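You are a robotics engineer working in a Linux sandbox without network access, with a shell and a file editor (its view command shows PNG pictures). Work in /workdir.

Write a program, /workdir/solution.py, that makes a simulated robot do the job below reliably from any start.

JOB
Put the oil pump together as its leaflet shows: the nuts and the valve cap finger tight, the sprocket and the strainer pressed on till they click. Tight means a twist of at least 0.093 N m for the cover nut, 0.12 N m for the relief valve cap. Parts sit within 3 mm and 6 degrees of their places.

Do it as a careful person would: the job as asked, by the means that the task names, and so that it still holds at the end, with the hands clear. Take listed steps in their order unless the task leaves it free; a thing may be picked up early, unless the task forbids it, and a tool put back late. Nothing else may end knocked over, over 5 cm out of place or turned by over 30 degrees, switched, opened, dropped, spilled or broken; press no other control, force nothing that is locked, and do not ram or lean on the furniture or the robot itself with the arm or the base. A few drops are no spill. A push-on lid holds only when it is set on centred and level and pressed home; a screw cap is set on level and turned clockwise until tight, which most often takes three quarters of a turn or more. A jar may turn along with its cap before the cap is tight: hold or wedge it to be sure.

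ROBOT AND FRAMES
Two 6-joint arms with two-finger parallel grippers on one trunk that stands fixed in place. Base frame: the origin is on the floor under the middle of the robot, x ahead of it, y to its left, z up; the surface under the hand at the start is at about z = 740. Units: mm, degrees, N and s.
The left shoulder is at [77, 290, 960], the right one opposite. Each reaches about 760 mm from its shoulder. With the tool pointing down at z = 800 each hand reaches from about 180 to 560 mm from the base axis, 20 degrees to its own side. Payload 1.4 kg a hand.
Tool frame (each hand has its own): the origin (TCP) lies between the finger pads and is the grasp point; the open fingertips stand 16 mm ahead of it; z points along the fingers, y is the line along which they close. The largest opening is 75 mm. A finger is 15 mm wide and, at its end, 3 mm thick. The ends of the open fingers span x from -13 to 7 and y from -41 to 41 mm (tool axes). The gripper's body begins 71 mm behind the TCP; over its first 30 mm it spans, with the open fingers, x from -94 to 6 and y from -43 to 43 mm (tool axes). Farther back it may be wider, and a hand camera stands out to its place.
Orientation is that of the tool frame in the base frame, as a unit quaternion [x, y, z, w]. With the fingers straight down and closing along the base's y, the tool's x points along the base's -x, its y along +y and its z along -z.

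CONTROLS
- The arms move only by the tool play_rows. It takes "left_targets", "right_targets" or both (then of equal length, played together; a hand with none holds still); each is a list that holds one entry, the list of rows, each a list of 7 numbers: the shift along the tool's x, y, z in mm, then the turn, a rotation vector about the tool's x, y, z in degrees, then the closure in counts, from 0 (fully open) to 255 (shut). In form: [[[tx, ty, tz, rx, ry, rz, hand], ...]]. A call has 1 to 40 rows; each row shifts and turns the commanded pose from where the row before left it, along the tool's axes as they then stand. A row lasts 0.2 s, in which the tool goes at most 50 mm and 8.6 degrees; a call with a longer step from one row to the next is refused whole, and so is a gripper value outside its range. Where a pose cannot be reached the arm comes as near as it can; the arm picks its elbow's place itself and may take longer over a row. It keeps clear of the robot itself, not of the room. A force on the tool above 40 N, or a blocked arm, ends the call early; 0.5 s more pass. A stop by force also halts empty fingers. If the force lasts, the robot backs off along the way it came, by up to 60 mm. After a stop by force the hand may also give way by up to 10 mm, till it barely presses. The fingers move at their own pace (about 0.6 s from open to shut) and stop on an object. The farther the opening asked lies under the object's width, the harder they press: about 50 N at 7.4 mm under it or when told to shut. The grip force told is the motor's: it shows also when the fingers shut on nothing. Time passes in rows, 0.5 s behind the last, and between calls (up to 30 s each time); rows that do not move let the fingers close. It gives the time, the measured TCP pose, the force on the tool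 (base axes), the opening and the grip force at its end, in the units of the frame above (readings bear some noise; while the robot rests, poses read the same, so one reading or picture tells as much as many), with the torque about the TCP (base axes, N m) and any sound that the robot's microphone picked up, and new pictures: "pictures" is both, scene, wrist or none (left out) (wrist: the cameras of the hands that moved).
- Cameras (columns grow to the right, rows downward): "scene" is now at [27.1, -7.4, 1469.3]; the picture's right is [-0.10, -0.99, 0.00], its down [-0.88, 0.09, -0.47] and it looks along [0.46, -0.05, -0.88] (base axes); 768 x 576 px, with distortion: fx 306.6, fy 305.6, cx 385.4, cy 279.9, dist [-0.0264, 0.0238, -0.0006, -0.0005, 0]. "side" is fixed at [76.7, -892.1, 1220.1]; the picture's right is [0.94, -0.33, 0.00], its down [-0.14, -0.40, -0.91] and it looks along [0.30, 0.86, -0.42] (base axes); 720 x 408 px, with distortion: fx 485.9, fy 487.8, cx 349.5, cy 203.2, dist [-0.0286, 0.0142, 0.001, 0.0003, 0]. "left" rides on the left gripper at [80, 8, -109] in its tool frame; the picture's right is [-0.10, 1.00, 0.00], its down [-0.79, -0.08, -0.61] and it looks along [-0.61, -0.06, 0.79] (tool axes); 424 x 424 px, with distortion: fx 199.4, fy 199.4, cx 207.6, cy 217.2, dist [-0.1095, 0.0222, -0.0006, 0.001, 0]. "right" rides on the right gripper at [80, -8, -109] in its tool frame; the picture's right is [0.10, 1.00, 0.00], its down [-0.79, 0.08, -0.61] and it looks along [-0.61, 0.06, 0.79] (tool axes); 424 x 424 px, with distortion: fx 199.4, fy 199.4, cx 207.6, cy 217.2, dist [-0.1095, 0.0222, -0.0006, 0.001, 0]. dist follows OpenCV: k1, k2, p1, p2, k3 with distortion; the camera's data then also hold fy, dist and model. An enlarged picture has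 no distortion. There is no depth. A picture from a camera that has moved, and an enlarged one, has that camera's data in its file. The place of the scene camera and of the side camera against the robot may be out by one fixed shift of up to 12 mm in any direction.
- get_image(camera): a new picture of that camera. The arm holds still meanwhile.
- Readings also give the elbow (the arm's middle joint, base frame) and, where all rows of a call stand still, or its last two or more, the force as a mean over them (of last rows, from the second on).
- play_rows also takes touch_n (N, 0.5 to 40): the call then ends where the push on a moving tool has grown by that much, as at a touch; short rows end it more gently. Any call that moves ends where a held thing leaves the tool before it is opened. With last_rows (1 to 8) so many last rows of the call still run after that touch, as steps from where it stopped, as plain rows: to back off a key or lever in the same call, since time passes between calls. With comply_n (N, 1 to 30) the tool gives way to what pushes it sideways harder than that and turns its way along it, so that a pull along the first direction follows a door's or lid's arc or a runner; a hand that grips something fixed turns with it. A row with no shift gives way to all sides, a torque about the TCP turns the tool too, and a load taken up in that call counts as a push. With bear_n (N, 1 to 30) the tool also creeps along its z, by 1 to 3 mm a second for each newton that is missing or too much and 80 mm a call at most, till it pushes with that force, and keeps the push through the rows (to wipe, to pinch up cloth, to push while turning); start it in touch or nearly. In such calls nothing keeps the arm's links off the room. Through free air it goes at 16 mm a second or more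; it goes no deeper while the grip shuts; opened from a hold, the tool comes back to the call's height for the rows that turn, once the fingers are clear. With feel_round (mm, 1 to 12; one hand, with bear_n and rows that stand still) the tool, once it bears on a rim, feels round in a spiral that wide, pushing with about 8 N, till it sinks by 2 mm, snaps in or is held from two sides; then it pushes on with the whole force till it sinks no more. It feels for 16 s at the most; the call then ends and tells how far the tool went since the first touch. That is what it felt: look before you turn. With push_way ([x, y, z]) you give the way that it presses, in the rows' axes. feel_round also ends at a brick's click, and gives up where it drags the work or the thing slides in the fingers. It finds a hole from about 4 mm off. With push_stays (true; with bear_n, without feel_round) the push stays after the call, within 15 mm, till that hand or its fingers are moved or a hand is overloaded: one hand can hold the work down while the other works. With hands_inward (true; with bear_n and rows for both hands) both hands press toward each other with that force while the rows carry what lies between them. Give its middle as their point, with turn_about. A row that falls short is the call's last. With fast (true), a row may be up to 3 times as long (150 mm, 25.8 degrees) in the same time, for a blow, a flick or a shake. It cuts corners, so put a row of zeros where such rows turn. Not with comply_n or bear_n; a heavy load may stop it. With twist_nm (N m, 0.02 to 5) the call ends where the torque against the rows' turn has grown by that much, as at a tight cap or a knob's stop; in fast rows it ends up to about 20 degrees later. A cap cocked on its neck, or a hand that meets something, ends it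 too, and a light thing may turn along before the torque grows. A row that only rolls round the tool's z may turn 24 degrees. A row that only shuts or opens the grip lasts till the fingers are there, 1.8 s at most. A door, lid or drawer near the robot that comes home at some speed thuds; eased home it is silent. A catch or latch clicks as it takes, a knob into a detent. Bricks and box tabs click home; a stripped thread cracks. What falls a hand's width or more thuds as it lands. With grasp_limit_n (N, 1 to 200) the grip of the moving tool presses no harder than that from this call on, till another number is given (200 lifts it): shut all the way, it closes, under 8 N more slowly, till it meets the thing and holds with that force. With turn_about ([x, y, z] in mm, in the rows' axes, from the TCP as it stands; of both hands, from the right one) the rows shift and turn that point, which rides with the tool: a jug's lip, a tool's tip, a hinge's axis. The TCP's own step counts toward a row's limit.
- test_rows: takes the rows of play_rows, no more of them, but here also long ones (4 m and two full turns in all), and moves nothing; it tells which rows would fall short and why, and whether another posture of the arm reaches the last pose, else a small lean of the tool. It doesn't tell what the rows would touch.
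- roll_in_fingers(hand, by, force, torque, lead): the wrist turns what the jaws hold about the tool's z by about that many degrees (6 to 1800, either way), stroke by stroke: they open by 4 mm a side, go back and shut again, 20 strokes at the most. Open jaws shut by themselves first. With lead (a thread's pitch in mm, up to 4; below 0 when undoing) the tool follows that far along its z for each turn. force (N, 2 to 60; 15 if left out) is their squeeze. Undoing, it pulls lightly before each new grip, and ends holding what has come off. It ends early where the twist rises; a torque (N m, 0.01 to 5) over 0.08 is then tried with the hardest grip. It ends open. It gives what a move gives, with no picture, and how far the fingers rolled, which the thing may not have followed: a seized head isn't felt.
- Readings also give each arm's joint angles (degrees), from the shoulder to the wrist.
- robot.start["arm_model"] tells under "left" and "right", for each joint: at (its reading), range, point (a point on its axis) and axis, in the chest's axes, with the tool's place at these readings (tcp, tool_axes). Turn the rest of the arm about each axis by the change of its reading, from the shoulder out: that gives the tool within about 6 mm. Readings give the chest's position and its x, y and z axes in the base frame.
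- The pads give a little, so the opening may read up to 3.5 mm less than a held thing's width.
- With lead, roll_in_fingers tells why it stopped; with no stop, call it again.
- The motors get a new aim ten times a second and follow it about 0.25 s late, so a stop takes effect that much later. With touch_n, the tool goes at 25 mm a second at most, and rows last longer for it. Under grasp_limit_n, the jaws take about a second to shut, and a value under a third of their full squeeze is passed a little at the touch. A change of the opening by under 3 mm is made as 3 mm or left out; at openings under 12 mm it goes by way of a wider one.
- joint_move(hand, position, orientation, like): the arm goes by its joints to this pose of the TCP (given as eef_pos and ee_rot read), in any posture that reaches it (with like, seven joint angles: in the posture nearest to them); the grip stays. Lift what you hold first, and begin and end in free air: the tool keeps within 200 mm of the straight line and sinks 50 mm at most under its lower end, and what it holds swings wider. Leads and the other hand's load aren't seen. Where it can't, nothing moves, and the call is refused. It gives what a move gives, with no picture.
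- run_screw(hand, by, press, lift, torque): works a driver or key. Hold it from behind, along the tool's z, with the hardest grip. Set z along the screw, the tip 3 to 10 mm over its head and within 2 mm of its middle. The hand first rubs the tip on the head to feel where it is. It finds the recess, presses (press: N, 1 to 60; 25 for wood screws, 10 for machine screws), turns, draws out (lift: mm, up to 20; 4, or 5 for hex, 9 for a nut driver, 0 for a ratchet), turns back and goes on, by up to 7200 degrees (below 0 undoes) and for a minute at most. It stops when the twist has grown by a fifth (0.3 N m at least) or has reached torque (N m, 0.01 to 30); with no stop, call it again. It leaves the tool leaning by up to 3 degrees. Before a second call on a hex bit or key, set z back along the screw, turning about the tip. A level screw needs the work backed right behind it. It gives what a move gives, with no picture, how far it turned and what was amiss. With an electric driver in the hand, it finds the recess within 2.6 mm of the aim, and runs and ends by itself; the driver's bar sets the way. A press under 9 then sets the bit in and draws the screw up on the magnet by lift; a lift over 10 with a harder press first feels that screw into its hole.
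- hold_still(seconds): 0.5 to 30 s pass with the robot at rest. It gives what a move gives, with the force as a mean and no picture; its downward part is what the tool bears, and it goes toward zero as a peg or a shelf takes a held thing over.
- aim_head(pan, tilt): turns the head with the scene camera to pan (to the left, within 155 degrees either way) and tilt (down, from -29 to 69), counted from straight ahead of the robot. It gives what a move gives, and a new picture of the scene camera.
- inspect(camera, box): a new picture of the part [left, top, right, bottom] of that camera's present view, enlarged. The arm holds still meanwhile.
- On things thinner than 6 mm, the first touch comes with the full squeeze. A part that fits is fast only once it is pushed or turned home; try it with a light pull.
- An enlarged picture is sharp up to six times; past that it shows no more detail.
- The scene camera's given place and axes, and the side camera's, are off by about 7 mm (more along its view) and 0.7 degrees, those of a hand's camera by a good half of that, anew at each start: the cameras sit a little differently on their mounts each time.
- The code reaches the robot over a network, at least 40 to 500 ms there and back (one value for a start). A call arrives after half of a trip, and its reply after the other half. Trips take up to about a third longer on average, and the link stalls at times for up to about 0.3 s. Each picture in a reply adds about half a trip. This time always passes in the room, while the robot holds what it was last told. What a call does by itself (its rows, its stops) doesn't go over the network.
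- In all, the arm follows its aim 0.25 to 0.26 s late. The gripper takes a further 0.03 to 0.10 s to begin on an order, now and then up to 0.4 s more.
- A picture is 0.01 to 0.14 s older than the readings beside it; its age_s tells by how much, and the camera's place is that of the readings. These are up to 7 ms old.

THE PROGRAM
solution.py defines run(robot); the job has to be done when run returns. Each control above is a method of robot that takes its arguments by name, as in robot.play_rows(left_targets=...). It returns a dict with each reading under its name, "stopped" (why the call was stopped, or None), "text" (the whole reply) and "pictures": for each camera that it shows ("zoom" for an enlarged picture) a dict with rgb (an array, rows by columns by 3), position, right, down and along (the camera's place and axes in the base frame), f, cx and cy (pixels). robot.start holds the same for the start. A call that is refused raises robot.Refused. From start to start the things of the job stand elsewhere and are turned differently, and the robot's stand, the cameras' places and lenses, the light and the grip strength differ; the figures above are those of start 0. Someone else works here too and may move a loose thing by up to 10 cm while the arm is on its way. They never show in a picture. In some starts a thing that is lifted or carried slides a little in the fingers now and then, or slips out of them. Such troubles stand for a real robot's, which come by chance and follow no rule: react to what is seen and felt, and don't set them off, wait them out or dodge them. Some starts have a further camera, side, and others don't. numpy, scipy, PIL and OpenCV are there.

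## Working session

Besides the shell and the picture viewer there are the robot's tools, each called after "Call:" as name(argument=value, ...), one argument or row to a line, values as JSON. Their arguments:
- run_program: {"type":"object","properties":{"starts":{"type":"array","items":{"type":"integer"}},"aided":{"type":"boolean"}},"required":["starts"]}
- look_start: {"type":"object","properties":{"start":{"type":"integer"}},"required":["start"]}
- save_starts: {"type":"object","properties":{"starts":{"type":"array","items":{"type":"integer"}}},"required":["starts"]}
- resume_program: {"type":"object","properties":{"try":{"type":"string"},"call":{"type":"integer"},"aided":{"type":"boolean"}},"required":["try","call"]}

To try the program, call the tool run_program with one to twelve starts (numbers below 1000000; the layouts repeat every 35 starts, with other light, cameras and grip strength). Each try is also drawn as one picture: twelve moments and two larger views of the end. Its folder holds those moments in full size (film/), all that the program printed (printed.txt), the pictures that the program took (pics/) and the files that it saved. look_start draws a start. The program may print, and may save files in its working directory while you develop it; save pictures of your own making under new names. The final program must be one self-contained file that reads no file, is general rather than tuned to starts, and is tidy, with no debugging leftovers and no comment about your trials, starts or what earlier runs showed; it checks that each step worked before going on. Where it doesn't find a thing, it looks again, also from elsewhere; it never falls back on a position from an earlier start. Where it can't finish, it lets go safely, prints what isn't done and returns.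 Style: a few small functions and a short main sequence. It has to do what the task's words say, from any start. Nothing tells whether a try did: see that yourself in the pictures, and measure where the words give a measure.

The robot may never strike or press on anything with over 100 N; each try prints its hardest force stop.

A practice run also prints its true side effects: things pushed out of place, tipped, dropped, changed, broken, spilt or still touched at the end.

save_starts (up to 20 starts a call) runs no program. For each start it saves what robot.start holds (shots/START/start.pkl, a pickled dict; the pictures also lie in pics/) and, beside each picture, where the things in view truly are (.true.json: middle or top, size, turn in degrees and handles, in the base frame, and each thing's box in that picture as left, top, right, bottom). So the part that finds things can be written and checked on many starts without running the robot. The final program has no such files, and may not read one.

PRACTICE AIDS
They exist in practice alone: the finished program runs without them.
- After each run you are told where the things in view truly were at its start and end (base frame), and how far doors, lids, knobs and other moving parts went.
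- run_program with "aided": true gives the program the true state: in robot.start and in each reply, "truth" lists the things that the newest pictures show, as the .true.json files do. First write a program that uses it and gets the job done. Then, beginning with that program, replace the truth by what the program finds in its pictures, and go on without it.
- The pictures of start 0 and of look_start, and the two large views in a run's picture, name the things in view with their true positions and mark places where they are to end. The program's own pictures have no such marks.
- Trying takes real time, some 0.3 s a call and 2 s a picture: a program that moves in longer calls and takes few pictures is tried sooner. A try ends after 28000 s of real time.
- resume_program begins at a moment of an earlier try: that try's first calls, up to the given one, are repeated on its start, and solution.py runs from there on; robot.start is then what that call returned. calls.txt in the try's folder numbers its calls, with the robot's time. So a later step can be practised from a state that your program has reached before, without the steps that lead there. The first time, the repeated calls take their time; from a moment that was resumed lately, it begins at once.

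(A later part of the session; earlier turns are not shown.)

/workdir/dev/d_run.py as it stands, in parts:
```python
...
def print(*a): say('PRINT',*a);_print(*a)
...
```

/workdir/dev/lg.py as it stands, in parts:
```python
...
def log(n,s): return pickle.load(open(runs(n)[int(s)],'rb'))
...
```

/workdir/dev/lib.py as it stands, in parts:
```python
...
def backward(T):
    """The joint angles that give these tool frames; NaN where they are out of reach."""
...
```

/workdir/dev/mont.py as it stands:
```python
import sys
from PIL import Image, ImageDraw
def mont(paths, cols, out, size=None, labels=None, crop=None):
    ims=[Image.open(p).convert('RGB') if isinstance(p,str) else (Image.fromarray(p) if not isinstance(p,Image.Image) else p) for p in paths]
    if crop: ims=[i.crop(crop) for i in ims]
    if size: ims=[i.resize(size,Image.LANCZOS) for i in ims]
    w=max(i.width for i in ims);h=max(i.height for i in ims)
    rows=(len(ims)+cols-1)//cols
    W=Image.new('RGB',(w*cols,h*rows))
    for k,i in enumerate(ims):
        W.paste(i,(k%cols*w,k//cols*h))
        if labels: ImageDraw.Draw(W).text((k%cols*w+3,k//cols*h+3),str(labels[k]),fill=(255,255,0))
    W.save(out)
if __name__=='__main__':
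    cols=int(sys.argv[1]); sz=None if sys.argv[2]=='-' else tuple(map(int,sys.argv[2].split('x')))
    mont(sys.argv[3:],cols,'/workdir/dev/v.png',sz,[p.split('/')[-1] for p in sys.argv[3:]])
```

```bash
cd /workdir; cat src/40_arm.py src/90_main.py
```

```text
# ---------------------------------------------------------------- arms

LINKS = [(2, (20, 0, 0)), (1, (0, 0, 264)), (1, (-60, 0, 245)), (1, (0, 0, 74)), (0, (0, 0, 0)), (2, (44, 0, 166.3))]
LOWEST, HIGHEST = np.array([-140, -80, 28, -86, -84, -114]), np.array([140, 112, 168, 86, 84, 114])
STIFFNESS = np.array([1400, 1400, 1400, 175, 175, 175])  # N mm per degree
OPEN = 75
PINCH = np.array([0, 0, 10.0])
FINGER = np.array([(-52, -75, 22), (-20, -31, 9), (2, -15.5, 4.5), (15, -4.5, 3)])
PADS = Shape(wires=[np.array(wire) * (1, side, 1) for side in (1, -1) for wire in (
    [(6.1, 37.5, 14.6), (-4.7, 37.5, 14.6), (-15.5, 37.5, 3.3), (-29.8, 37.5, -18.7)],
    [(6.4, 39.9, 14.1), (8.1, 42.6, -8.7)])], step=0.7)


def forward(q):
    """The tool's frame, from the arm's foot, at these joint angles."""
    T = np.eye(4)
    for angle, (axis, link) in zip(np.moveaxis(np.asarray(q, float), -1, 0), LINKS):
        T = T @ spin(axis, angle) @ frame(link)
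    return T


def backward(T):
    """The joint angles that give these tool frames; NaN where they are out of reach."""
    wrist = T[..., :3, 3] - T[..., :3, :3] @ LINKS[5][1]
    yaw = np.degrees(np.arctan2(wrist[..., 1], wrist[..., 0]))
    M = spin(2, -yaw) @ T
    pitch = np.arctan2(M[..., 0, 2], M[..., 2, 2]) % (2 * np.pi)
    sway, roll = -np.arcsin(M[..., 1, 2].clip(-1, 1)), np.arctan2(M[..., 1, 0], M[..., 1, 1])
    x = np.hypot(wrist[..., 0], wrist[..., 1]) - 20 - 74 * np.sin(pitch)
    z = wrist[..., 2] - 74 * np.cos(pitch)
    upper, fore = 264, np.hypot(60, 245)
    cosine = (x * x + z * z - upper ** 2 - fore ** 2) / (2 * upper * fore)
    bend = np.arccos(np.where(abs(cosine) <= 1, cosine, np.nan))
    shoulder = np.arctan2(x, z) - np.arctan2(fore * np.sin(bend), upper + fore * np.cos(bend))
    elbow = bend + np.arctan2(60, 245)
    return np.stack([yaw, *np.degrees([shoulder, elbow, pitch - shoulder - elbow, sway, roll])], -1)


def camera_room(q):
    """How many mm the hand's camera has to spare beside the arm's own foot."""
    x, y, z = np.moveaxis(forward(q)[..., :3, :] @ (80, 0, -109, 1), -1, 0)
    return np.sqrt(x * x + y * y + np.maximum(z, 0) ** 2) - 102


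def leeway(q):
    """About how many degrees the joints keep from where they cannot go; negative or NaN beyond that."""
    return np.minimum(np.minimum(q - LOWEST, HIGHEST - q).min(-1), camera_room(q) / 3)


def finger_section(z):
    """How far back a finger reaches and how thick it is at this z of the tool frame."""
    return np.interp(z, FINGER[:, 0], FINGER[:, 1]), np.interp(z, FINGER[:, 0], FINGER[:, 2])


def fingers(width):
    """The fingers at an opening, as prisms in the tool frame."""
    levels = (-52, -30, -15, -4, 4, 10, 16)
    return [Prism(z0, z1, box(back, 7.5, *sorted((side * width / 2, side * (width / 2 + thick)))))
            for z0, z1 in zip(levels, levels[1:]) for back, thick in [finger_section(z0)] for side in (1, -1)]


@cache
def finger_points(width):
    return np.array([(x, side * (width / 2 + y), z) for z in (15, 12, 9, 5, 1, -4, -10, -17, -25, -34, -43, -52)
                     for back, thick in [finger_section(z)] for x in np.linspace(back, 7, 2 + int((7 - back) / 6))
                     for y in (0, thick) for side in (1, -1)])


def block_points(x0, x1, half, z0, z1):
    axes = [np.linspace(a, b, 2 + int((b - a) / 22)) for a, b in ((x0, x1), (-half, half), (z0, z1))]
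    return np.array([p for p in product(*axes) if p[0] in (x0, x1) or abs(p[1]) == half or p[2] == z1])


PALM = np.vstack([block_points(-96, 8, 48, -100, -62), block_points(-90, -5, 42, -240, -110),
                  block_points(66, 96, 20, -135, -100), block_points(10, 50, 12, -155, -125)])
SIGHT = np.linspace((12, 0, -8), (80, 0, -109), 15)  # along the camera's line of sight to the jaws


def eased(corners):
    """The tool's frames, a row apart, on a way through joint angles that slows down at each of them."""
    path = []
    for a, b in zip(corners, corners[1:]):
        fine = forward(np.linspace(a, b, 9))
        steps = np.array([twist(inv(A) @ B) for A, B in zip(fine, fine[1:])])
        count = int(np.ceil(8 * 1.25 * max(norm(steps[:, :3], axis=1).max() / 40, norm(steps[:, 3:], axis=1).max() / 8)))
        u = np.linspace(0, 1, count + 1)[1:, None]
        path.extend(forward(a + (b - a) * (u + u * u * (3 - 2 * u)) / 2))
    return path


class Arm:
    """One arm.  Its pose is where the tool truly is: the readings, corrected by calibration."""

    def __init__(self, robot, name):
        self.robot, self.name, self.side = robot, name, 1 if name == "left" else -1
        self.lens = robot.start["pictures"][name]
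        self.stand = self.foot = frame((60, 300 * self.side, 960))
        axes = np.c_[(-0.0976 * self.side, 0.9952, 0), (-0.787, -0.0772 * self.side, -0.612),
                     (-0.609, -0.0597 * self.side, 0.791)]
        self.mount = self.bracket = frame((80.1, 7.85 * self.side, -109.2), Rotation.from_matrix(axes).as_matrix())
        self.offsets, self.magnify, self.closure = np.zeros(6), 1.0, 0
        self.parking = np.array([40.0 * self.side, -22, 112, 86, 0, 0])
        self.load, self.clicked, self.calibrated = None, False, False
        self.note(robot.start)
        self.aim = forward(self.q)

    def note(self, reply):
        turn = Rotation.from_quat(reply[f"{self.name}_ee_rot"]).as_matrix()
        self.q = backward(inv(self.stand) @ frame(reply[f"{self.name}_eef_pos"], turn))
        self.width, self.stopped = reply[f"{self.name}_grip_width"], reply["stopped"]
        self.clicked |= any(sound in str(reply.get("heard")) for sound in ("snap", "click"))

    def tool(self, q):
        return self.foot @ forward(q + self.offsets)

    def solve(self, T):
        return backward(inv(self.foot) @ T) - self.offsets

    @property
    def pose(self):
        return self.tool(self.q)

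    @property
    def lag(self):
        """How far the tool stays above its command: a measure of how hard it rests on something."""
        return apply(forward(self.q), PINCH)[2] - apply(self.aim, PINCH)[2]

    def play(self, frames=(), rest=1, **options):
        """Takes the commanded pose through frames, given from the arm's stand, a row each."""
        frames = [self.aim, *self.reachable(frames)]
        rows = [twist(inv(a) @ b) for a, b in zip(frames, frames[1:])] + [np.zeros(6)] * rest
        for first in range(0, len(rows), 40):
            targets = [[*map(float, row), self.closure] for row in rows[first:first + 40]]
            reply = self.robot.play_rows(**{f"{self.name}_targets": [targets]}, **options)
            self.note(reply)
            if self.stopped:
                break
            if "out of reach" in reply["text"]:  # a row fell short, and the rest was left out
                return self.ease()
        self.aim = forward(self.q) if self.stopped else frames[-1]

    def reachable(self, solution):
        if not np.isfinite(solution).all():
            raise Trouble(f"the {self.name} arm cannot reach that far")
        return solution

    def slide(self, T, step=8.0, point=PINCH):
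        """Moves the command by the way from where the tool is to a pose, which also makes up for
        friction and load.  point is the place in the tool frame that matters most."""
        want, now = forward(self.reachable(self.solve(T))), forward(self.q)
        shift = apply(want, point) - apply(now, point)
        turn = twist(want @ inv(now))[3:]
        turn *= norm(turn) > 0.7
        count = 2 + int(max(norm(shift) / step, norm(turn) / 5))
        self.play([frame(u * shift) @ turned_about(self.aim, apply(self.aim, point), u * turn)
                   for u in np.arange(1, count + 1) / count])

    def rise(self, height):
        """Lifts the tool by a height, or by as much of it as the arm reaches."""
        tools = np.array([raised(self.pose, h) for h in np.linspace(height, height / 5, 5)])
        for T in tools[leeway(self.solve(tools)) > -1][:1]:
            self.slide(T)
            if self.pose[2, 3] < T[2, 3] - 8:
                self.slide(T)

    def approach(self, stations, point=PINCH):
        """Takes the tool through poses; each makes up for what the one before missed."""
        for T in stations:
            self.slide(T, point=point)
            if self.stopped:
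                break

    def wiggle(self, radius, turn):
        """Circles the command round where it is, turning it to and fro."""
        u = np.linspace(0, 1, 33)[1:]
        self.play([frame(size * radius * np.array([np.cos(a), np.sin(a), 0]))
                   @ turned_about(self.aim, apply(self.aim, PINCH), (0, 0, size * turn * np.sin(a / 2)))
                   for a, size in zip(8 * np.pi * u, np.sin(np.pi * u))])

    def swing(self, axis, angle, sink=0, **options):
        """Turns the tool about the upright line through a point."""
        now, shares = forward(self.q), np.linspace(0, 1, int(abs(angle) / 8) + 2)[1:]
        frames = forward(self.solve(np.array([turned_about(self.pose, axis, (0, 0, angle * u)) for u in shares])))
        frames[:, :3, :3] = self.aim[:3, :3] @ now[:3, :3].T @ frames[:, :3, :3]
        frames[:, :3, 3] += self.aim[:3, 3] - now[:3, 3] - sink * UP
        self.play(frames, **options)

    def push(self, T, point, force):
        """Pushes straight down with a point of the tool that is held up at the pose T: each joint
        is commanded beyond that pose by as much as it gives under the force."""
        q = self.solve(T)
        levers = (self.tool(q + 0.01 * np.eye(6)) - self.tool(q))[:, 2] @ (*point, 1) / np.radians(0.01)
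        way = twist(inv(self.aim) @ forward(np.clip(q - force * levers / STIFFNESS, LOWEST, HIGHEST)))
        shares = np.linspace(0, 1, 4 + int(norm(way) / 6))[1:]
        self.play([self.aim @ frame(u * way[:3], u * way[3:]) for u in shares], rest=3)

    def ease(self):
        """Ends any push: the arm is sent to where it is."""
        T = self.stand @ forward(self.q)
        self.note(self.robot.joint_move(hand=self.name, position=T[:3, 3].tolist(),
                                        orientation=Rotation.from_matrix(T[:3, :3]).as_quat().tolist()))
        self.aim = inv(self.stand) @ T

    def open_to(self, width, **options):
        self.closure = int(np.clip(round(255 * (1 - width / OPEN)), 0, 255))
        self.play(**options)

    def look(self, point, span, screens=()):
        """An enlarged view from the hand's camera that covers span mm about a point."""
        wide = View(self.lens, self.pose @ self.mount)
        picture = self.robot.inspect(camera=self.name, box=wide.box(point, max(span * wide.scale(point), 71)))
        view = View(picture["pictures"]["zoom"], wide.camera, [(fingers(self.width), self.pose), *screens])
        view.focal *= self.magnify
        return view




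# ---------------------------------------------------------------- the job

def clear_hands(bench):
    """After trouble: ends any push, puts back what a hand carries, and lifts the hands clear."""
    for arm in bench.arms:
        if abs(arm.q - arm.parking).max() > 5 or arm.load:
            arm.ease()
            if arm.load and arm.width > 4 and not arm.load.fitted:
                with suppress(Trouble):
                    arm.rise(10)
                    set_down(bench, arm, arm.load.origin)
            arm.load = None
            arm.open_to(arm.width + 2 * GAP)
            with suppress(Trouble):
                arm.rise(HOVER)


def prepare(bench):
    """Looks the table over, and calibrates the arms that need it."""
    survey(bench)
    for arm in bench.arms:
        if not arm.calibrated:
            calibrate(arm, bench.body, bench.relief(), [thing.solid for thing in bench.fitted])
            bench.park(arm)


def fill(bench, place):
    """Fills a place.  After trouble it looks at everything anew and tries again.  Returns whether it worked."""
    for attempt in range(8):
        bench.whim = 2 * max(attempt - 1, 0)
        try:
            if attempt or bench.body is None:
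                prepare(bench)
            mount(bench, place)
            return True
        except (Trouble, bench.robot.Refused) as trouble:
            print(f"Attempt {attempt + 1} at the {place.kind.name}: {trouble}.")
            with suppress(Trouble, bench.robot.Refused):
                clear_hands(bench)
    return False


def run(robot):
    bench, places = Bench(robot), leaflet()
    for place in places:
        if not fill(bench, place):
            break
    with suppress(Trouble, robot.Refused):
        bench.park(*bench.arms)
    undone = [place.kind.name for place in places if not place.fast]
    print(f"Not done: {', '.join(undone)}." if undone else "The oil pump is assembled.")
```

```bash
cd /workdir; cat src/50_plan.py src/60_calibrate.py; cat src/25_parts.py
```

```text
# ---------------------------------------------------------------- planning

PITCHES = np.array([0, 8, -8, 16, -16, 24, -24, 31, -31, 37, -37, 43, -42, -46, -52, -58])
ROLLS = np.array([0, 15, -15, 30, -30, 40, -40, 50, -50])
GAP = 5
HOVER = 30
TWO_TEETH = (0, 25, 17)  # a grip on the near rim of a standing idler gear, for one that is out of reach


class Relief:
    """The heights of the table and of the things on it, on a millimetre grid."""
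    CORNER, SIZE = np.array([-200, -1000]), np.array([1250, 1900])

    def __init__(self, things):
        corners = [apply(thing.pose, prism.corners) for thing in things for prism in thing.kind.shape.prisms]
        self.fine = np.full(self.SIZE[::-1], TABLE_Z, np.float32)
        for points in sorted(corners, key=lambda points: points[:, 2].max()):
            hull = cv2.convexHull(np.round(points[:, :2] - self.CORNER).astype(np.int32))
            cv2.fillConvexPoly(self.fine, hull, points[:, 2].max())
        self.near, self.coarse = (cv2.dilate(self.fine, np.ones((n, n), np.uint8)) for n in (7, 23))

    def above(self, heights, frames, points):
        """For each frame, how far the lowest of its points stays above the heights."""
        x, y, z = np.moveaxis(frames[..., :3, :3] @ points.T + frames[..., :3, 3:], -2, 0)
        i, j = (np.clip(v - c + 0.5, 0, n - 1).astype(int) for v, c, n in zip((x, y), self.CORNER, self.SIZE))
        return (z - heights[j, i]).min(-1)

    def headroom(self, tools, carried):
        """How far the hand, and points that ride with it, stay above everything, low things unseen included."""
        return self.above(np.maximum(self.coarse, TABLE_Z + 30), tools, np.vstack([PALM, carried]))


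def grasps(thing, grip, step=15):
    """Tool frames, in the thing's frame, that hold it at a grip: a row for each turn about its axis."""
    (x, low, width), axis = grip, thing.pose[:3, 2]
    if grip is TWO_TEETH:
        return spin(2, np.arange(22.5, 360, 45))[:, None] @ frame((-17, 0, low)) @ spin(1, (128, 125, 123)) @ frame(-PINCH)
    if abs(axis[2]) > 0.99:
        flats = thing.kind.flats or step
        turns = np.add.outer(np.arange(0, 360, flats), (0, -15, 15) if flats == 60 else (0,)).ravel()
        headings = np.array([yaw_of(thing.pose)])
    else:
        turns, headings = ROLLS, np.degrees(np.arctan2(axis[1], axis[0])) + np.array([0, 180])
    held = (frame(turn=thing.pose[:3, :3].T) @ spin(2, headings[:, None]) @ spin(1, 180 + PITCHES)).reshape(-1, 4, 4)
    tips = np.array([(7, 0, 15), (7, 0, 6), (-4.5, 0, 15), (-15.5, 0, 2)])
    held[:, :3, 3] = (0, 0, low) - held[:, :3, :3] @ PINCH
    held[:, 2, 3] -= (held[:, 2, :3] @ (tips - PINCH).T).min(1)
    lowest = ((thing.pose @ held)[:, 2] @ np.c_[tips, np.ones(len(tips))].T).min(1)
    held[:, :3, 3] += np.maximum(TABLE_Z + 2 - lowest, 0)[:, None] * thing.pose[2, :3]
    return frame((x, 0, 0)) @ spin(2, turns[:, None]) @ held[~fouls(thing.kind, held, width)]


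def fouls(kind, held, width):
    """In which grasps the fingers would meet a wider part of the thing before they reach its grip."""
    x, y, z = np.moveaxis(held[:, :3, :3] @ finger_points(round(width)).T + held[:, :3, 3:], 1, 0)
    met = np.zeros(x.shape, bool)
    for prism in kind.shape.prisms:
        radius = prism.outline[:, 1].max()
        met |= (radius > width / 2 + GAP) & (np.hypot(x, y) < radius + 1) & (z > prism.z0 - 1.5) & (z < prism.z1 + 1.5)
    return met.any(1)


def backed(tool, height):
    """The tool, drawn back from between its jaws till it is that much higher."""
    way = UP - tool[2, 1] * tool[:3, 1]
    return frame(height * way / way[2]) @ tool


def askew(kind, grasp):
    """By how many degrees the jaws stand off the thing's flats in these grasps."""
    closing = np.degrees(np.arctan2(grasp[..., 1, 1], grasp[..., 0, 1]))
    return wrap(closing - 90, kind.flats) if kind.flats else 0 * closing


def effort(arm, tools, width, relief, rise=HOVER):
    """How awkward it is to lower the hand to each of these poses; infinite where it cannot be done."""
    q = np.array([arm.solve(tools), arm.solve(raised(tools, rise))])
    room = leeway(q).min(0)
    cost, fit = np.full(room.shape, np.inf), room > 1.5
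    tools, points = tools[fit], finger_points(round(min(width + 2 * GAP, OPEN)))
    palm = relief.above(relief.coarse, tools, PALM)
    free = (relief.above(relief.fine, tools, points) > 0.5) & (relief.above(relief.near, tools, PALM) > 2) & (palm > -12)
    tight = 4 * (relief.above(relief.near, tools, points) < 0.5) + np.maximum(20 - palm, 0) ** 2 / 18
    lean = np.degrees(np.arccos(np.clip(-tools[:, 2, 2], -1, 1)))
    posture = 16 / room[fit] + (np.maximum(55 - q[:, fit, 2].min(0), 0) / 8) ** 2 + (lean / 22) ** 2
    blind = relief.above(relief.fine, tools, SIGHT) < 0
    cost[fit] = np.where(free, posture + tight + 5 * blind + 12 * abs(tools[:, 2, 1]), np.inf)
    return cost


@dataclass
class Transfer:
    """An arm takes a thing by a grip, at the grasp (tool frame in the thing's), and brings it to the goal."""
    cost: float
    arm: Arm = None
    thing: Thing = None
    grip: tuple = None
    grasp: np.ndarray = None
    goal: np.ndarray = None


def cost_of(transfer):
    return transfer.cost


def transfers(bench, thing, goals, relief, grips, keyed=False, rise=HOVER, turns=(0,)):
    """For each goal, the easiest way to bring the thing there in one go and to give it the turns.
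    Unless the goals are keyed, the thing may arrive turned anyhow about its axis."""
    best = [Transfer(np.inf)] * len(goals)
    for arm, grip in product(bench.arms, grips):
        held = grasps(thing, grip)
        taking = effort(arm, thing.pose @ held, grip[2], relief) + abs(askew(thing.kind, held)) / 4
        taking += 3 * (grip != thing.kind.grip) + bench.whim * RANDOM.random(taking.shape[1])
        fit = np.isfinite(taking) & (keyed | (taking == taking.min(0)))
        if fit.any():
            held, taking = held[fit], taking[fit]
            spins = spin(2, (not keyed) * -np.degrees(np.arctan2(held[:, 1, 2], held[:, 0, 2])))
            tools = goals[:, None, None] @ spin(2, turns)[:, None] @ spins @ held
            costs = taking + effort(arm, tools, grip[2], relief, rise).max(1)
            best = [min(known, Transfer(row[k], arm, thing, grip, held[k], goal @ spins[k]), key=cost_of)
                    for known, row, k, goal in zip(best, costs, costs.argmin(1), goals)]
    return best


def free_spots(table, relief, radius):
    """A few empty places well within the table's outline, near the robot and far from the things."""
    room = cv2.distanceTransform((relief.fine == TABLE_Z).astype(np.uint8), cv2.DIST_L2, 3)
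    spots = [np.array(p) for p in product(range(230, 600, 10), range(-500, 500, 10))
             if cv2.pointPolygonTest(table, p, True) > radius + 50]
    spots = [(min(room[tuple((p - relief.CORNER)[::-1])] - radius, 60) - norm(p - (330, 0)) / 8, p) for p in spots
             if room[tuple((p - relief.CORNER)[::-1])] > radius + 12]
    chosen = []
    for _, p in sorted(spots, key=lambda spot: -spot[0]):
        if all(norm(p - other) > 90 for other in chosen):
            chosen.append(p)
    return chosen[:5]


def shifts(bench, thing):
    """The ways to put a thing down on a free spot, no more tilted than it is, the easiest first."""
    kind, relief, found = thing.kind, bench.relief(thing), []
    spots = free_spots(bench.table, relief, kind.shape.size / 2)
    grips = [kind.grip, TWO_TEETH] if kind is IDLER and tilt_of(thing.pose) < 5 else [kind.grip]
    for spot, tilt in product(spots, [tilt for tilt in kind.tilts if tilt < tilt_of(thing.pose) + 10]):
        stance = kind.stances(tilt)[0]
        stance = frame((*-apply(stance, kind.shape.middle)[:2], 0)) @ stance
        poses = frame((*spot, TABLE_Z)) @ spin(2, np.arange(0, 360, 24)) @ stance
        ways = transfers(bench, thing, poses, relief, (*grips, *kind.spare * (tilt > 0)))
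        found += [min(ways, key=cost_of)] if tilt % 180 == 0 and kind.period < 360 else ways
    return sorted((way for way in found if way.cost < np.inf), key=cost_of)


def plan(bench, thing, goals, *needs):
    """The first transfer on the thing's easiest way to a goal, and whether it ends there.
    Where two transfers will not do, it rights the thing as far as it can, or clears its neighbour away."""
    relief, grips = bench.relief(thing), [thing.kind.grip]
    best = direct = min(transfers(bench, thing, goals, relief, grips, *needs), key=cost_of)
    for first in shifts(bench, thing) if direct.cost > 14 else []:
        if first.cost + 9 < best.cost:
            then = min(transfers(bench, Thing(thing.kind, first.goal), goals, relief, grips, *needs), key=cost_of)
            first.cost += 8 + min(then.cost, 200 + tilt_of(first.goal))
            best = min(best, first, key=cost_of)
    for other in bench.besides(thing) if best.cost == np.inf else []:
        if other.kind.grip and not other.fitted and other.gap(thing) < 25:
            best = min([best, *shifts(bench, other)], key=cost_of)
    if best.cost == np.inf:
        raise Trouble(f"no way was found to bring the {thing.kind.name} to its place")
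    return best, best is direct


def riders(arm):
    """Points of the fingers and of what they hold, in the tool frame."""
    held = apply(arm.load.held, arm.load.kind.shape.points[::7]) if arm.load else np.zeros((0, 3))
    return np.vstack([finger_points(round(arm.width)), held])


def travel(arm, q, relief):
    """Moves an arm to joint angles, no higher over the things than it needs."""
    ends, carried = np.array([arm.q, arm.reachable(q)]), riders(arm)
    places, rooms = arm.tool(ends)[:, None, :3, 3], relief.headroom(arm.tool(ends), carried).clip(4)[:, None]
    ways = []
    for lift, out in sorted(product((0, 3, 6, 10, 14, 19, 25, 32, 40), (0, 10, 22)), key=sum):
        high = np.clip(ends + (0, -lift, -out, 0.7 * (lift + out), 0, 0), LOWEST, HIGHEST)
        across = np.linspace(*high, 80)
        tools = arm.tool(across)
        needed = np.minimum((rooms - 2 + norm(tools[:, :3, 3] - places, axis=2) / 2).min(0), 25)
        ways.append((min((relief.headroom(tools, carried) - needed).min(), camera_room(across).min()), high))
        if ways[-1][0] >= 0:
            break
    way = eased([arm.q, *max(ways, key=lambda way: way[0])[1], q])
    drift = twist(inv(forward(arm.q)) @ arm.aim)
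    fading = np.linspace(1, 0, len(way) + 1)[1:]
    arm.play([T @ frame(u * drift[:3], u * drift[3:]) for T, u in zip(way, fading)], rest=2)
    if arm.stopped or abs(arm.q - q).max() > 5:
        raise Trouble(f"the {arm.name} arm did not arrive: {arm.stopped or 'it was held up'}")
# ---------------------------------------------------------------- calibration

def viewpoints(arm, point, relief, far, clear):
    """Joint angles from which the hand's camera sees a point, and the camera's places from that point."""
    uniform, n = RANDOM.uniform, 6000
    tools = spin(2, uniform(-180, 180, n)) @ spin(1, uniform(140, 210, n)) @ spin(0, uniform(-20, 20, n))
    eyes = -tools[:, :3, :3] @ unit(np.array([-0.42, 0, 0.9])) * uniform(*far, (n, 1))
    tools[:, :3, 3] = point + eyes - tools[:, :3, :3] @ arm.mount[:3, 3]
    q = arm.solve(tools)
    fit = (leeway(q) > 4) & (q[:, 2] > 45) & (q[:, 0] * arm.side < 45 + 60 * (point[0] < 200))
    fit[fit] = relief.headroom(tools[fit], finger_points(OPEN)) > clear
    return q[fit], eyes[fit]


def varied(q, eyes, count):
    """So many of the viewpoints: near ones, in postures as unlike each other as may be."""
    distance = norm(eyes, axis=1)
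    chosen = [q[distance.argmin()]] if len(q) else []
    while 0 < len(chosen) < count:
        apart = np.min([norm((q - other) * (2, 2, 2, 1, 1, 0.6), axis=1) for other in chosen], 0)
        chosen.append(q[(apart - 0.3 * distance).argmax()])
    return sorted(chosen, key=lambda q: q[5])


def adjust(arm, body, pads, sights):
    """Fits the arm's foot, joint offsets and camera to what the camera saw: its own pads, and
    the body from several postures.  Returns by how many mm each sight is missed."""
    spread = np.r_[14, 12, 3, 0.6, 0.6, [2.5] * 6, [3.5] * 3, [0.3] * 3, 0.007]
    centre = frame(body.kind.shape.middle)
    q, seen = (np.array(column) for column in zip(*sights))
    seen = seen @ centre

    def misses(x):
        x = x * spread
        arm.foot, arm.offsets = arm.stand @ frame(x[:3], (*x[3:5], 0)), x[5:11]
        arm.mount, arm.magnify = frame(x[11:14]) @ arm.bracket @ frame(turn=x[14:17]), 1 + x[17]
        deep = np.ones((4, 4))
        deep[2, 3] = arm.magnify
        gaps = inv(body.pose @ centre) @ arm.tool(q) @ arm.mount @ (seen * deep)
        turns = Rotation.from_matrix(gaps[:, :3, :3]).as_rotvec(degrees=True)
        return np.r_[gaps[:, :3, 3].ravel() / 0.6, turns.ravel() / 0.15,
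                     (apply(arm.mount, pads * deep[:3, 3]) - PINCH) / 0.25, x / spread]

    x = least_squares(misses, np.zeros(18), max_nfev=15).x
    x = least_squares(misses, x, loss="soft_l1", f_scale=1.5, max_nfev=25).x
    return 0.6 * norm(misses(x)[:3 * len(q)].reshape(-1, 3), axis=1)


def calibrate(arm, body, relief, screens):
    """Learns where the hand and its camera truly are, by looking at the body from all round."""
    sights, pads = [], None
    arm.open_to(OPEN)
    postures, eyes = viewpoints(arm, body.middle, relief, (240, 420), 60)
    ahead = arm.tool(postures)[:, 0, 3] > 200
    for q in varied(postures[ahead], eyes[ahead], 8):
        travel(arm, q, relief)
        if pads is None:
            view = arm.look(apply(arm.pose, PINCH), 105)
            view.screens = []
            score, T = view.locate(PADS, view.depths(arm.pose, 12, 9), 9, (4, 4, 4, 0.3, 0.3, 0.3), level=False)
            pads = apply(inv(view.camera) @ T, PINCH) if score > 0.6 else None
        view = arm.look(body.middle, 290 if sights else 350, screens)
        guesses = [turned_about(T, body.middle, (0, 0, yaw)) for T in view.depths(body.pose, 20, 3) for yaw in (-4, 0, 4)]
        score, T = view.locate(BODY.shape, guesses, 80, (25, 25, 25, 6, 6, 6), level=False, rough=25)
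        if score > 0.48:
            seen = inv(view.camera) @ T
            seen[2, 3] /= arm.magnify
            sights.append((arm.q, seen))
            if pads is not None:
                misses = adjust(arm, body, pads, sights)
    if pads is None or len(sights) < 4 or np.sort(misses)[-2] > 4:
        raise Trouble(f"the {arm.name} hand's camera could not be calibrated")
    arm.calibrated = True


# ---------------------------------------------------------------- the pump and its parts

STUDS = ((47, 0), (-46, 30), (-46, -30))
DRIVE_X, IDLER_X, VALVE_X, SOCKET_X = -16, 16, 94, -92
FLOOR_Z, DECK_Z, STUD_Z, VALVE_Z, SOCKET_Z = 26.3, 51.0, 68.2, 72.0, 52.0
CASING = oblong(116, 84, 10)
TEETH = toothed(8, [(10.35, 2.2), (15.8, 2.6), (19.65, 0.9)])


@dataclass(eq=False)
class Kind:
    """A kind of thing.  Its shape repeats every period degrees about z (0: round).  The fingers
    close on grip = (x, z, width), at multiples of flats degrees (0: anywhere), with squeeze N;
    spare grips only serve to shift it while it lies.  It rests at one of the tilts, or propped."""
    name: str
    shape: Shape
    period: float = 360
    grip: tuple = None
    flats: float = 0
    squeeze: float = 200
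    colour: str = "grey"
    tilts: tuple = (0,)
    propped: tuple = ()
    spare: tuple = ()

    def variants(self, T, count=6):
        """The frame, turned about its z in steps that cover the shape's period."""
        return list(T @ spin(2, np.arange(count) * self.period / count)) if 0 < self.period < 180 else [T]

    def stances(self, tilt):
        """Its frames when it rests at a tilt on level 0, facing all ways within half a turn."""
        if tilt % 180 == 0:
            T = raised(spin(1, tilt), self.shape.prisms[-1].z1 * (tilt != 0))
            return self.variants(T) if self.period < 180 else list(spin(2, np.arange(0, 360, 15)) @ T)
        T = max(self.variants(spin(1, tilt), 4), key=self.shape.lowest)
        return list(spin(2, np.arange(0, 180, 15)) @ raised(T, -self.shape.lowest(T)))


BODY = Kind("pump body", Shape([
    Prism(0, 11.2, box(-124.85, 124.85, -59.85, 59.85), foot=None),
    Prism(11.2, FLOOR_Z, CASING, top=None),
    Prism(FLOOR_Z, DECK_Z, CASING, foot=None, holes=[oblong(73, 41, 20.5, 9)]),
    Prism(FLOOR_Z, 51.3, disc(4.7, IDLER_X, n=16), top=0.8),
    Prism(11.2, VALVE_Z, disc(16.9, VALVE_X, n=32), holes=[disc(8.2, VALVE_X)], mouth=1.55),
    Prism(11.2, SOCKET_Z, disc(16.9, SOCKET_X, n=32), holes=[disc(9.2, SOCKET_X)], mouth=1.55),
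    *(Prism(DECK_Z, STUD_Z, disc(3.9, *stud, n=16), top=0.8, foot=None) for stud in STUDS)], step=2), colour="blue")
DRIVE = Kind("drive gear", Shape([
    Prism(0, 10, disc(6), top=None, foot=1.3), Prism(10, 34.8, TEETH),
    Prism(34.8, 83.2, disc(6), top=1.5)]), 45, (0, 65, 12), tilts=(0, 90, 108), spare=((0, 42, 12), (0, 15, 38.5)))
IDLER = Kind("idler gear", Shape([
    Prism(0, 25, TEETH, holes=[disc(5.4)], mouth=1.15)]), 45, (0, 13, 38.5), 22.5, tilts=(0, 90))
COVER = Kind("cover", Shape([
    Prism(1.7, 7.9, CASING, holes=[disc(4.75, *stud) for stud in STUDS]),
    Prism(7.9, 30, disc(13.95, DRIVE_X), holes=[disc(6.5, DRIVE_X)])], step=2), 360, (DRIVE_X, 19, 27.6))
NUT = Kind("nut", Shape([
    Prism(0.2, 1.8, disc(8.85), top=0.4),
    Prism(1.8, 12.8, hexagon(13), holes=[disc(4.3)])], step=0.8), 60, (0, 4.5, 13), 60, colour="brass", tilts=(0, 97, 180))
PLUNGER = Kind("plunger", Shape([
    Prism(0, 22, disc(8), top=0.55, foot=2)], step=0.8), 0, (0, 12.5, 16), colour="brass", tilts=(0, 90, 180))
SPRING = Kind("spring", Shape([
    Prism(1, 27, disc(7), holes=[disc(4.9)])], step=1), 0, (0, 16, 14), squeeze=15, colour="red", tilts=(0, 90))
CAP = Kind("valve cap", Shape([
    Prism(0, 6.5, disc(7.8), top=None, foot=1), Prism(6.5, 8.55, disc(13.6)),
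    Prism(8.55, 19.5, hexagon(22)[::-1, ::-1], top=1.05)], step=1), 60, (0, 11.5, 22.5), 60, tilts=(0, 46, 104, 180))
SPROCKET = Kind("sprocket", Shape([
    Prism(0.2, 5.1, toothed(18, [(22.65, 2.9), (27, 0.78)])),
    Prism(5.1, 19.8, disc(12), top=1.95)]), 20, (0, 8, 24), tilts=(0, 135, 180), propped=(22, 36))
STRAINER = Kind("strainer", Shape([
    Prism(0, 7.2, disc(9), foot=1.1), Prism(7.2, 11, disc(9), foot=None),
    Prism(11, 50, disc(9), foot=None), Prism(55.8, 68.2, disc(24.2, n=36), top=1.45)]), 0, (0, 56, 48),
    tilts=(0, 74, 180), spare=((0, 30, 18), (0, 18, 18)))
GEAR_BOARD = Kind("gear board", Shape([Prism(0, 18, oblong(224, 80, 3, 3))], step=4), 180, colour="wood")
VALVE_BOARD = Kind("valve board", Shape([Prism(0, 24, oblong(230, 64, 3, 3))], step=4), 180, colour="wood")
LEAFLET = Kind("leaflet", Shape([Prism(0, 13.25 * k, box(9.65 * (k - 11), 97, -212, 212)) for k in range(1, 21)], step=99))
CAR = Kind("car", Shape([Prism(0, z, box(-1500, x, y, 900)) for x, y, z in (
    (260, -5, 130), (260, 20, 230), (260, 55, 290), (80, 110, 760))], step=999))


@dataclass(eq=False)
class Thing:
    kind: Kind
    pose: np.ndarray
    fitted: bool = False
    held: np.ndarray = None
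    origin: np.ndarray = None

    @property
    def middle(self):
        return apply(self.pose, self.kind.shape.middle)

    @property
    def solid(self):
        return self.kind.shape.prisms, self.pose

    @property
    def points(self):
        return apply(self.pose, self.kind.shape.points)

    def gap(self, other):
        return norm(other.middle - self.middle) - (other.kind.shape.size + self.kind.shape.size) / 2


PLATFORM = Thing(Kind("platform", Shape([Prism(0, 852, box(-100, 170, -452, 452))], step=200)), np.eye(4))
EAVES = [Prism(835, 860, box(-100, 192, -474, 474))], np.eye(4)  # how far the platform may get into a view
```

```bash
cd /workdir/dev; cat lb.py lg.py d_log.py | head -150
```

```text
"""bench from a log"""
from study4 import *
def logged(n,s,k=-1,upto=None):
    e=[e for e in log(n,s)[:upto] if e['tag']=='bench'][k];b=bench(s%35)
    b.things=[Thing(BYNAME[nm],T,f) for nm,T,f in e['things']];b.body=b.things[0];b.fixtures=[Thing(FIX[nm],T) for nm,T in e['fixtures']];b.table=e['table']
    for a,c in zip(b.arms,e['arms']): a.foot,a.offsets,a.mount,a.magnify=c
    return b
def why(b,t,grip=None):
    K=t.kind;grip=grip or K.grip;rel=b.relief(t);G=grasps(t,grip);T=(t.pose@G).reshape(-1,4,4);print(K.name,t.pose[:3,3],'axis',t.pose[:3,2]*10)
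    for a in b.arms:
        r0=leeway(a.solve(T));r1=leeway(a.solve(raised(T,30)));f=rel.above(rel.fine,T,finger_points(round(grip[2]+10)));p=rel.above(rel.coarse,T,PALM);pf=rel.above(rel.near,T,PALM)
        sc=np.nan_to_num(np.minimum(np.minimum(r0,f),pf),nan=-999)
        for i in np.argsort(-sc)[:4]:
            if sc[i]>-900: print('   ',a.name,'lean %.0f'%(180-tilt_of(T[i])),'leeway %.0f %.0f fingers %.0f palm %.0f near %.0f'%(r0[i],r1[i],f[i],p[i],pf[i]),a.solve(T[i]).round())
if __name__=='__main__':
    b=logged(19,86,2)
    for t in b.things:
        if t.kind.grip and t.pose[0,3]>690: why(b,t)
from lib import *
import sys,pickle,glob
sys.path.insert(0,'/workdir/dev')
from mont import mont
np.set_printoptions(precision=1,suppress=True,linewidth=200)
KINDS={'oil pump body':BODY,'drive gear':DRIVE,'idler gear':IDLER,'pump cover':COVER,'relief plunger':PLUNGER,'relief spring':SPRING,'cover nut':NUT,'drive sprocket':SPROCKET,'relief valve cap':CAP,'pickup strainer':STRAINER,'gear board':GEAR_BOARD,'valve board':VALVE_BOARD}
SH={k:v.shape for k,v in KINDS.items()};SH['pads']=PADS;SH['platform']=PLATFORM.kind.shape
def runs(n): return {int(p.split('start')[1].split('/')[0]):p for p in sorted(glob.glob(f'/workdir/runs/{int(n):03d}_start*/log.pkl'))}
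def log(n,s): return pickle.load(open(runs(n)[int(s)],'rb'))
def view(e):
    C=e['camera'];v=View(dict(rgb=cv2.imdecode(e['jpg'],1),right=C[:3,0],down=C[:3,1],along=C[:3,2],position=C[:3,3],f=e['focal'][0],fy=e['focal'][1],cx=e['centre'][0],cy=e['centre'][1]),C)
    v.screens=[(SH[n].prisms if n else fingers(e['w']),T) for n,T in e['screens'] if n or 'pose' in e];return v
def overlay(e,size=424,raw=False,guess=False):
    v=view(e);k=size/v.rgb.shape[1];im=cv2.resize(v.rgb,None,fx=k,fy=k,interpolation=cv2.INTER_CUBIC)
    for name,G,sc,T in [] if raw else e['fits']:
        if name not in SH: continue
        if name=='pads': v.screens=[]
        for P,col in [(G,(255,0,255))]*guess+[(T,(0,255,0))]:
            for p in v.trace(SH[name],P,500)[1]: cv2.circle(im,tuple(int(round(c)) for c in ((p+.5)*k-.5)*8),4,col,-1,cv2.LINE_AA,3)
    return im
def looks(L,idx,cols=4,size=424,**k):
    mont([overlay(L[i],size,**k) for i in idx],cols,'/workdir/dev/v.png',None,[f"{i} {L[i]['by'][-1]} "+' '.join(f"{f[2]:.2f}" for f in L[i]['fits']) for i in idx])
def table(L,a=0,b=None,short=False):
    for i,e in list(enumerate(L))[a:b]:
        if e['tag']=='say': print(i,e['text'])
        elif e['tag']=='look': print(i,'LOOK',e['by'][-1],[(f[0],round(f[2],2),str(twist(frame(-apply(f[1],SH[f[0]].middle))@f[3]@inv(f[1])@frame(apply(f[1],SH[f[0]].middle))))) for f in e['fits'] if f[0] in SH][:3])
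        elif e['tag']=='move' and not short: print(i,e['hand'][0],'/'.join(x for x in e['by'][-5:] if x not in('play','follow','note'))[-24:],apply(e['pose'],PINCH),*(('err',apply(e['pose'],PINCH)-apply(e['wantpose'],PINCH)) if 'wantpose' in e else ()),'F',np.array(e['F']),'Mz',e['M'][2],'w',e['w'],(e['stopped'] or '')[:90],e['extra'] or '')
if __name__=='__main__':
    L=log(sys.argv[2],sys.argv[3]);A=[int(x) for x in sys.argv[4:]]
    if sys.argv[1]=='t': table(L,*A)
    elif sys.argv[1]=='s': table(L,*A,short=True)
    else:
        idx=[i for i,e in list(enumerate(L))[slice(*A) if len(A)==2 else slice(None)] if e['tag']=='look'] if len(A) in(0,2) else A
        looks(L,idx,cols=min(len(idx),5 if len(idx)>8 else 4),size=380 if len(idx)>8 else 424,raw=sys.argv[1]=='r',guess=sys.argv[1]=='g')
import pickle,time,traceback,inspect as _insp
LOG=[];T0=time.process_time()
KINDS={'oil pump body':BODY,'drive gear':DRIVE,'idler gear':IDLER,'pump cover':COVER,'relief plunger':PLUNGER,'relief spring':SPRING,'cover nut':NUT,'drive sprocket':SPROCKET,'relief valve cap':CAP,'pickup strainer':STRAINER,'gear board':GEAR_BOARD,'valve board':VALVE_BOARD,'platform':PLATFORM.kind}
NAMES={id(v.shape):k for k,v in KINDS.items()};NAMES[id(PADS)]='pads'
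np.set_printoptions(precision=1,suppress=True,linewidth=200)
def _stack(): return [f.name for f in traceback.extract_stack()[:-2] if f.name not in('<module>','run','<genexpr>','<lambda>') and not f.name.startswith('_')][-6:]
def say(*a): LOG.append(dict(tag='say',text=' '.join(map(str,a))))
_note=Arm.note
def note(s,r):
    _note(s,r);s.reply=r
    LOG.append(dict(tag='move',hand=s.name,t=r['time_s'],q=s.q.copy(),pose=s.pose,w=s.width,F=r[s.name+'_force'],M=r[s.name+'_wrist_torque'],stopped=s.stopped,by=_stack(),text=r.get('text'),extra={k:v for k,v in r.items() if not k.startswith(('left','right','chest','head','stopped')) and k not in('pictures','text','arm_model','truth','stopped','time_s')}))
Arm.note=note
_play=Arm.play
def play(s,frames=(),*a,**k):
    aim=frames[-1] if len(frames) else s.aim
    _play(s,frames,*a,**k);LOG[-1]['aim']=aim;LOG[-1]['opt']=k
Arm.play=play
_slide=Arm.slide
def slide(s,T,*a,**k):
    _slide(s,T,*a,**k);LOG[-1]['point']=a[1] if len(a)>1 else k.get('point',PINCH);LOG[-1]['wantpose']=T
Arm.slide=slide
_look=Arm.look
def look(s,*a,**k):
    v=_look(s,*a,**k)
    v.entry=dict(tag='look',hand=s.name,by=_stack(),jpg=cv2.imencode('.jpg',v.rgb,[cv2.IMWRITE_JPEG_QUALITY,95,cv2.IMWRITE_JPEG_SAMPLING_FACTOR,cv2.IMWRITE_JPEG_SAMPLING_FACTOR_444])[1],camera=v.camera,focal=v.focal,centre=v.centre,pose=s.pose,q=s.q.copy(),w=s.width,fits=[],
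        screens=[(next((n for n,K in KINDS.items() if K.shape.prisms is p),None),T) for p,T in v.screens]);LOG.append(v.entry);return v
Arm.look=look
_locate=View.locate
def locate(s,shape,guesses,*a,**k):
    r=_locate(s,shape,guesses,*a,**k)
    if hasattr(s,'entry'): s.entry['fits'].append((NAMES.get(id(shape)),guesses[0],*r))
    return r
View.locate=locate
_plan=plan
def plan(b,thing,*a,**k):
    t=time.process_time();r=_plan(b,thing,*a,**k);x=r[0];thing=x.thing;lean=lambda T:round(180-tilt_of(T))
    LOG.append(dict(tag='say',text=f"plan {thing.kind.name} {x.arm.name} final={r[1]} grip {x.grip[1]} tilt {tilt_of(thing.pose):.0f}>{tilt_of(x.goal):.0f} cost {x.cost:.1f} lean {lean(thing.pose@x.grasp)}>{lean(x.goal@x.grasp)} q {x.arm.solve(thing.pose@x.grasp).round()} {x.arm.solve(x.goal@x.grasp).round()} {time.process_time()-t:.1f}s"));return r
def dump():
    pickle.dump(LOG,open('log.pkl','wb'));_print('MB',__import__('resource').getrusage(0).ru_maxrss//1024,'cpu',round(time.process_time()-T0),'calls',sum(e['tag']=='move' for e in LOG),'looks',sum(e['tag']=='look' for e in LOG))
```

```bash
cd /workdir/dev; export OPENBLAS_NUM_THREADS=1; python3 - <<'E'
from lg import *
L=log(24,112)
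for i in (201,202,203,205,207,208,209,230,232,234):
    e=L[i]
    print(i,'t',e['t'],'q',e['q'].round(1),'aimq',backward(e['aim']).round(1) if 'aim' in e else None,'M',e['M'],e['stopped'])
print(L[205]['text'][:1500])
print(L[232]['text'][:1500])
E
```

```text
201 t 317.9 q [ 26.4  55.1  58.9  37.9 -18.8 -34.1] aimq [ 26.3  56.   58.9  37.2 -19.3 -34. ] M [0.01, -0.08, 0.01] None
202 t 319.5 q [ 26.4  55.1  59.2  37.6 -18.9 -33.9] aimq [ 26.5  56.4  59.4  36.1 -19.3 -33.9] M [-0.05, 0.0, 0.01] None
203 t 320.7 q [ 26.5  55.1  59.2  37.5 -18.9 -33.9] aimq [ 26.6  56.5  59.3  36.1 -19.2 -33.8] M [-0.04, -0.02, 0.02] None
205 t 324.1 q [35.2 67.3 31.5 61.  29.1 66.5] aimq [35.3 70.3 31.6 62.4 28.5 67.3] M [-0.09, 0.3, 0.1] None
207 t 324.9 q [35.2 67.9 32.7 62.1 29.2 66.4] aimq None M [-0.05, -0.07, 0.0] None
208 t 326.5 q [35.1 73.5 20.2 67.9 29.  66.6] aimq [35.1  nan  nan  nan 28.3 66.5] M [-0.1, 0.04, 0.06] None
209 t 329.9 q [ 26.8  54.9  58.3  38.7 -17.8 -32.8] aimq [ 27.2  52.2  57.4  41.9 -21.3 -32.3] M [-0.07, -0.07, -0.04] None
230 t 354.7 q [ 26.5  55.3  58.5  38.  -18.9 -32.5] aimq [ 27.5  55.8  59.8  36.4 -23.2 -31.6] M [-0.22, -0.04, 0.03] None
232 t 358.1 q [35.1 65.6 37.2 59.2 28.1 67.5] aimq [36.3 67.1 35.9 60.9 24.5 68.7] M [-0.14, 0.03, 0.07] None
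234 t 358.9 q [35.  65.8 37.  59.6 28.6 67.4] aimq None M [0.0, 0.05, 0.06] None
time_s: 324.1
left_eef_pos: [166.7, 388.8, 1022.7]
left_ee_rot: [-0.34, 0.94, 0.013, 0.035]
left_force: [0.1, -0.7, -0.1]
left_wrist_torque: [0.01, 0.02, -0.01]
left_grip_width: 37.6
left_grasp_force: 0.1
left_joint angles: [-39.8, -22.2, 0.0, 112.0, 86.0, 90.0, 0.0]
left_elbow: [-1.0, 249.0, 1203.8]
right_eef_pos: [560.7, -2.3, 853.2]
right_ee_rot: [0.299, 0.906, -0.025, 0.299]
right_force: [3.3, 1.7, 4.6]
right_wrist_torque: [-0.09, 0.3, 0.1]
right_grip_width: 12.0
right_grasp_force: 56.1
right_joint angles: [35.2, 67.3, 0.0, 31.6, 60.9, 119.2, 66.4]
right_elbow: [275.0, -148.1, 1062.0]
right joints allow a turn about the tool's z of: [50.0, 0.0]
chest position: [-0.1, 0.0, 959.9]
chest axes: [[1.0, 0.0, 0.0001], [0.0, 1.0, 0.0], [-0.0001, 0.0, 1.0]]
head pan, tilt: [-0.1, 60.0]
time_s: 358.1
left_eef_pos: [166.8, 388.9, 1022.8]
left_ee_rot: [-0.34, 0.94, 0.013, 0.035]
left_force: [-0.7, 0.5, 0.2]
left_wrist_torque: [0.02, -0.01, 0.02]
left_grip_width: 37.6
left_grasp_force: 0.1
left_joint angles: [-39.8, -22.2, 0.0, 111.9, 86.0, 90.0, 0.0]
left_elbow: [-1.0, 249.0, 1203.8]
right_eef_pos: [551.3, -6.2, 839.8]
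right_ee_rot: [0.304, 0.91, -0.031, 0.282]
right_force: [-4.4, -8.2, 1.7]
right_wrist_torque: [-0.14, 0.03, 0.07]
right_grip_width: 12.0
right_grasp_force: 55.8
right_joint angles: [35.1, 65.8, 0.0, 36.9, 59.3, 118.0, 67.5]
right_elbow: [273.0, -150.0, 1067.7]
right joints allow a turn about the tool's z of: [40.0, -10.0]
chest position: [-0.0, 0.0, 959.9]
chest axes: [[1.0, 0.0, 0.0], [0.0, 1.0, 0.0001], [0.0, -0.0001, 1.0]]
head pan, tilt: [-0.1, 60.0]
```

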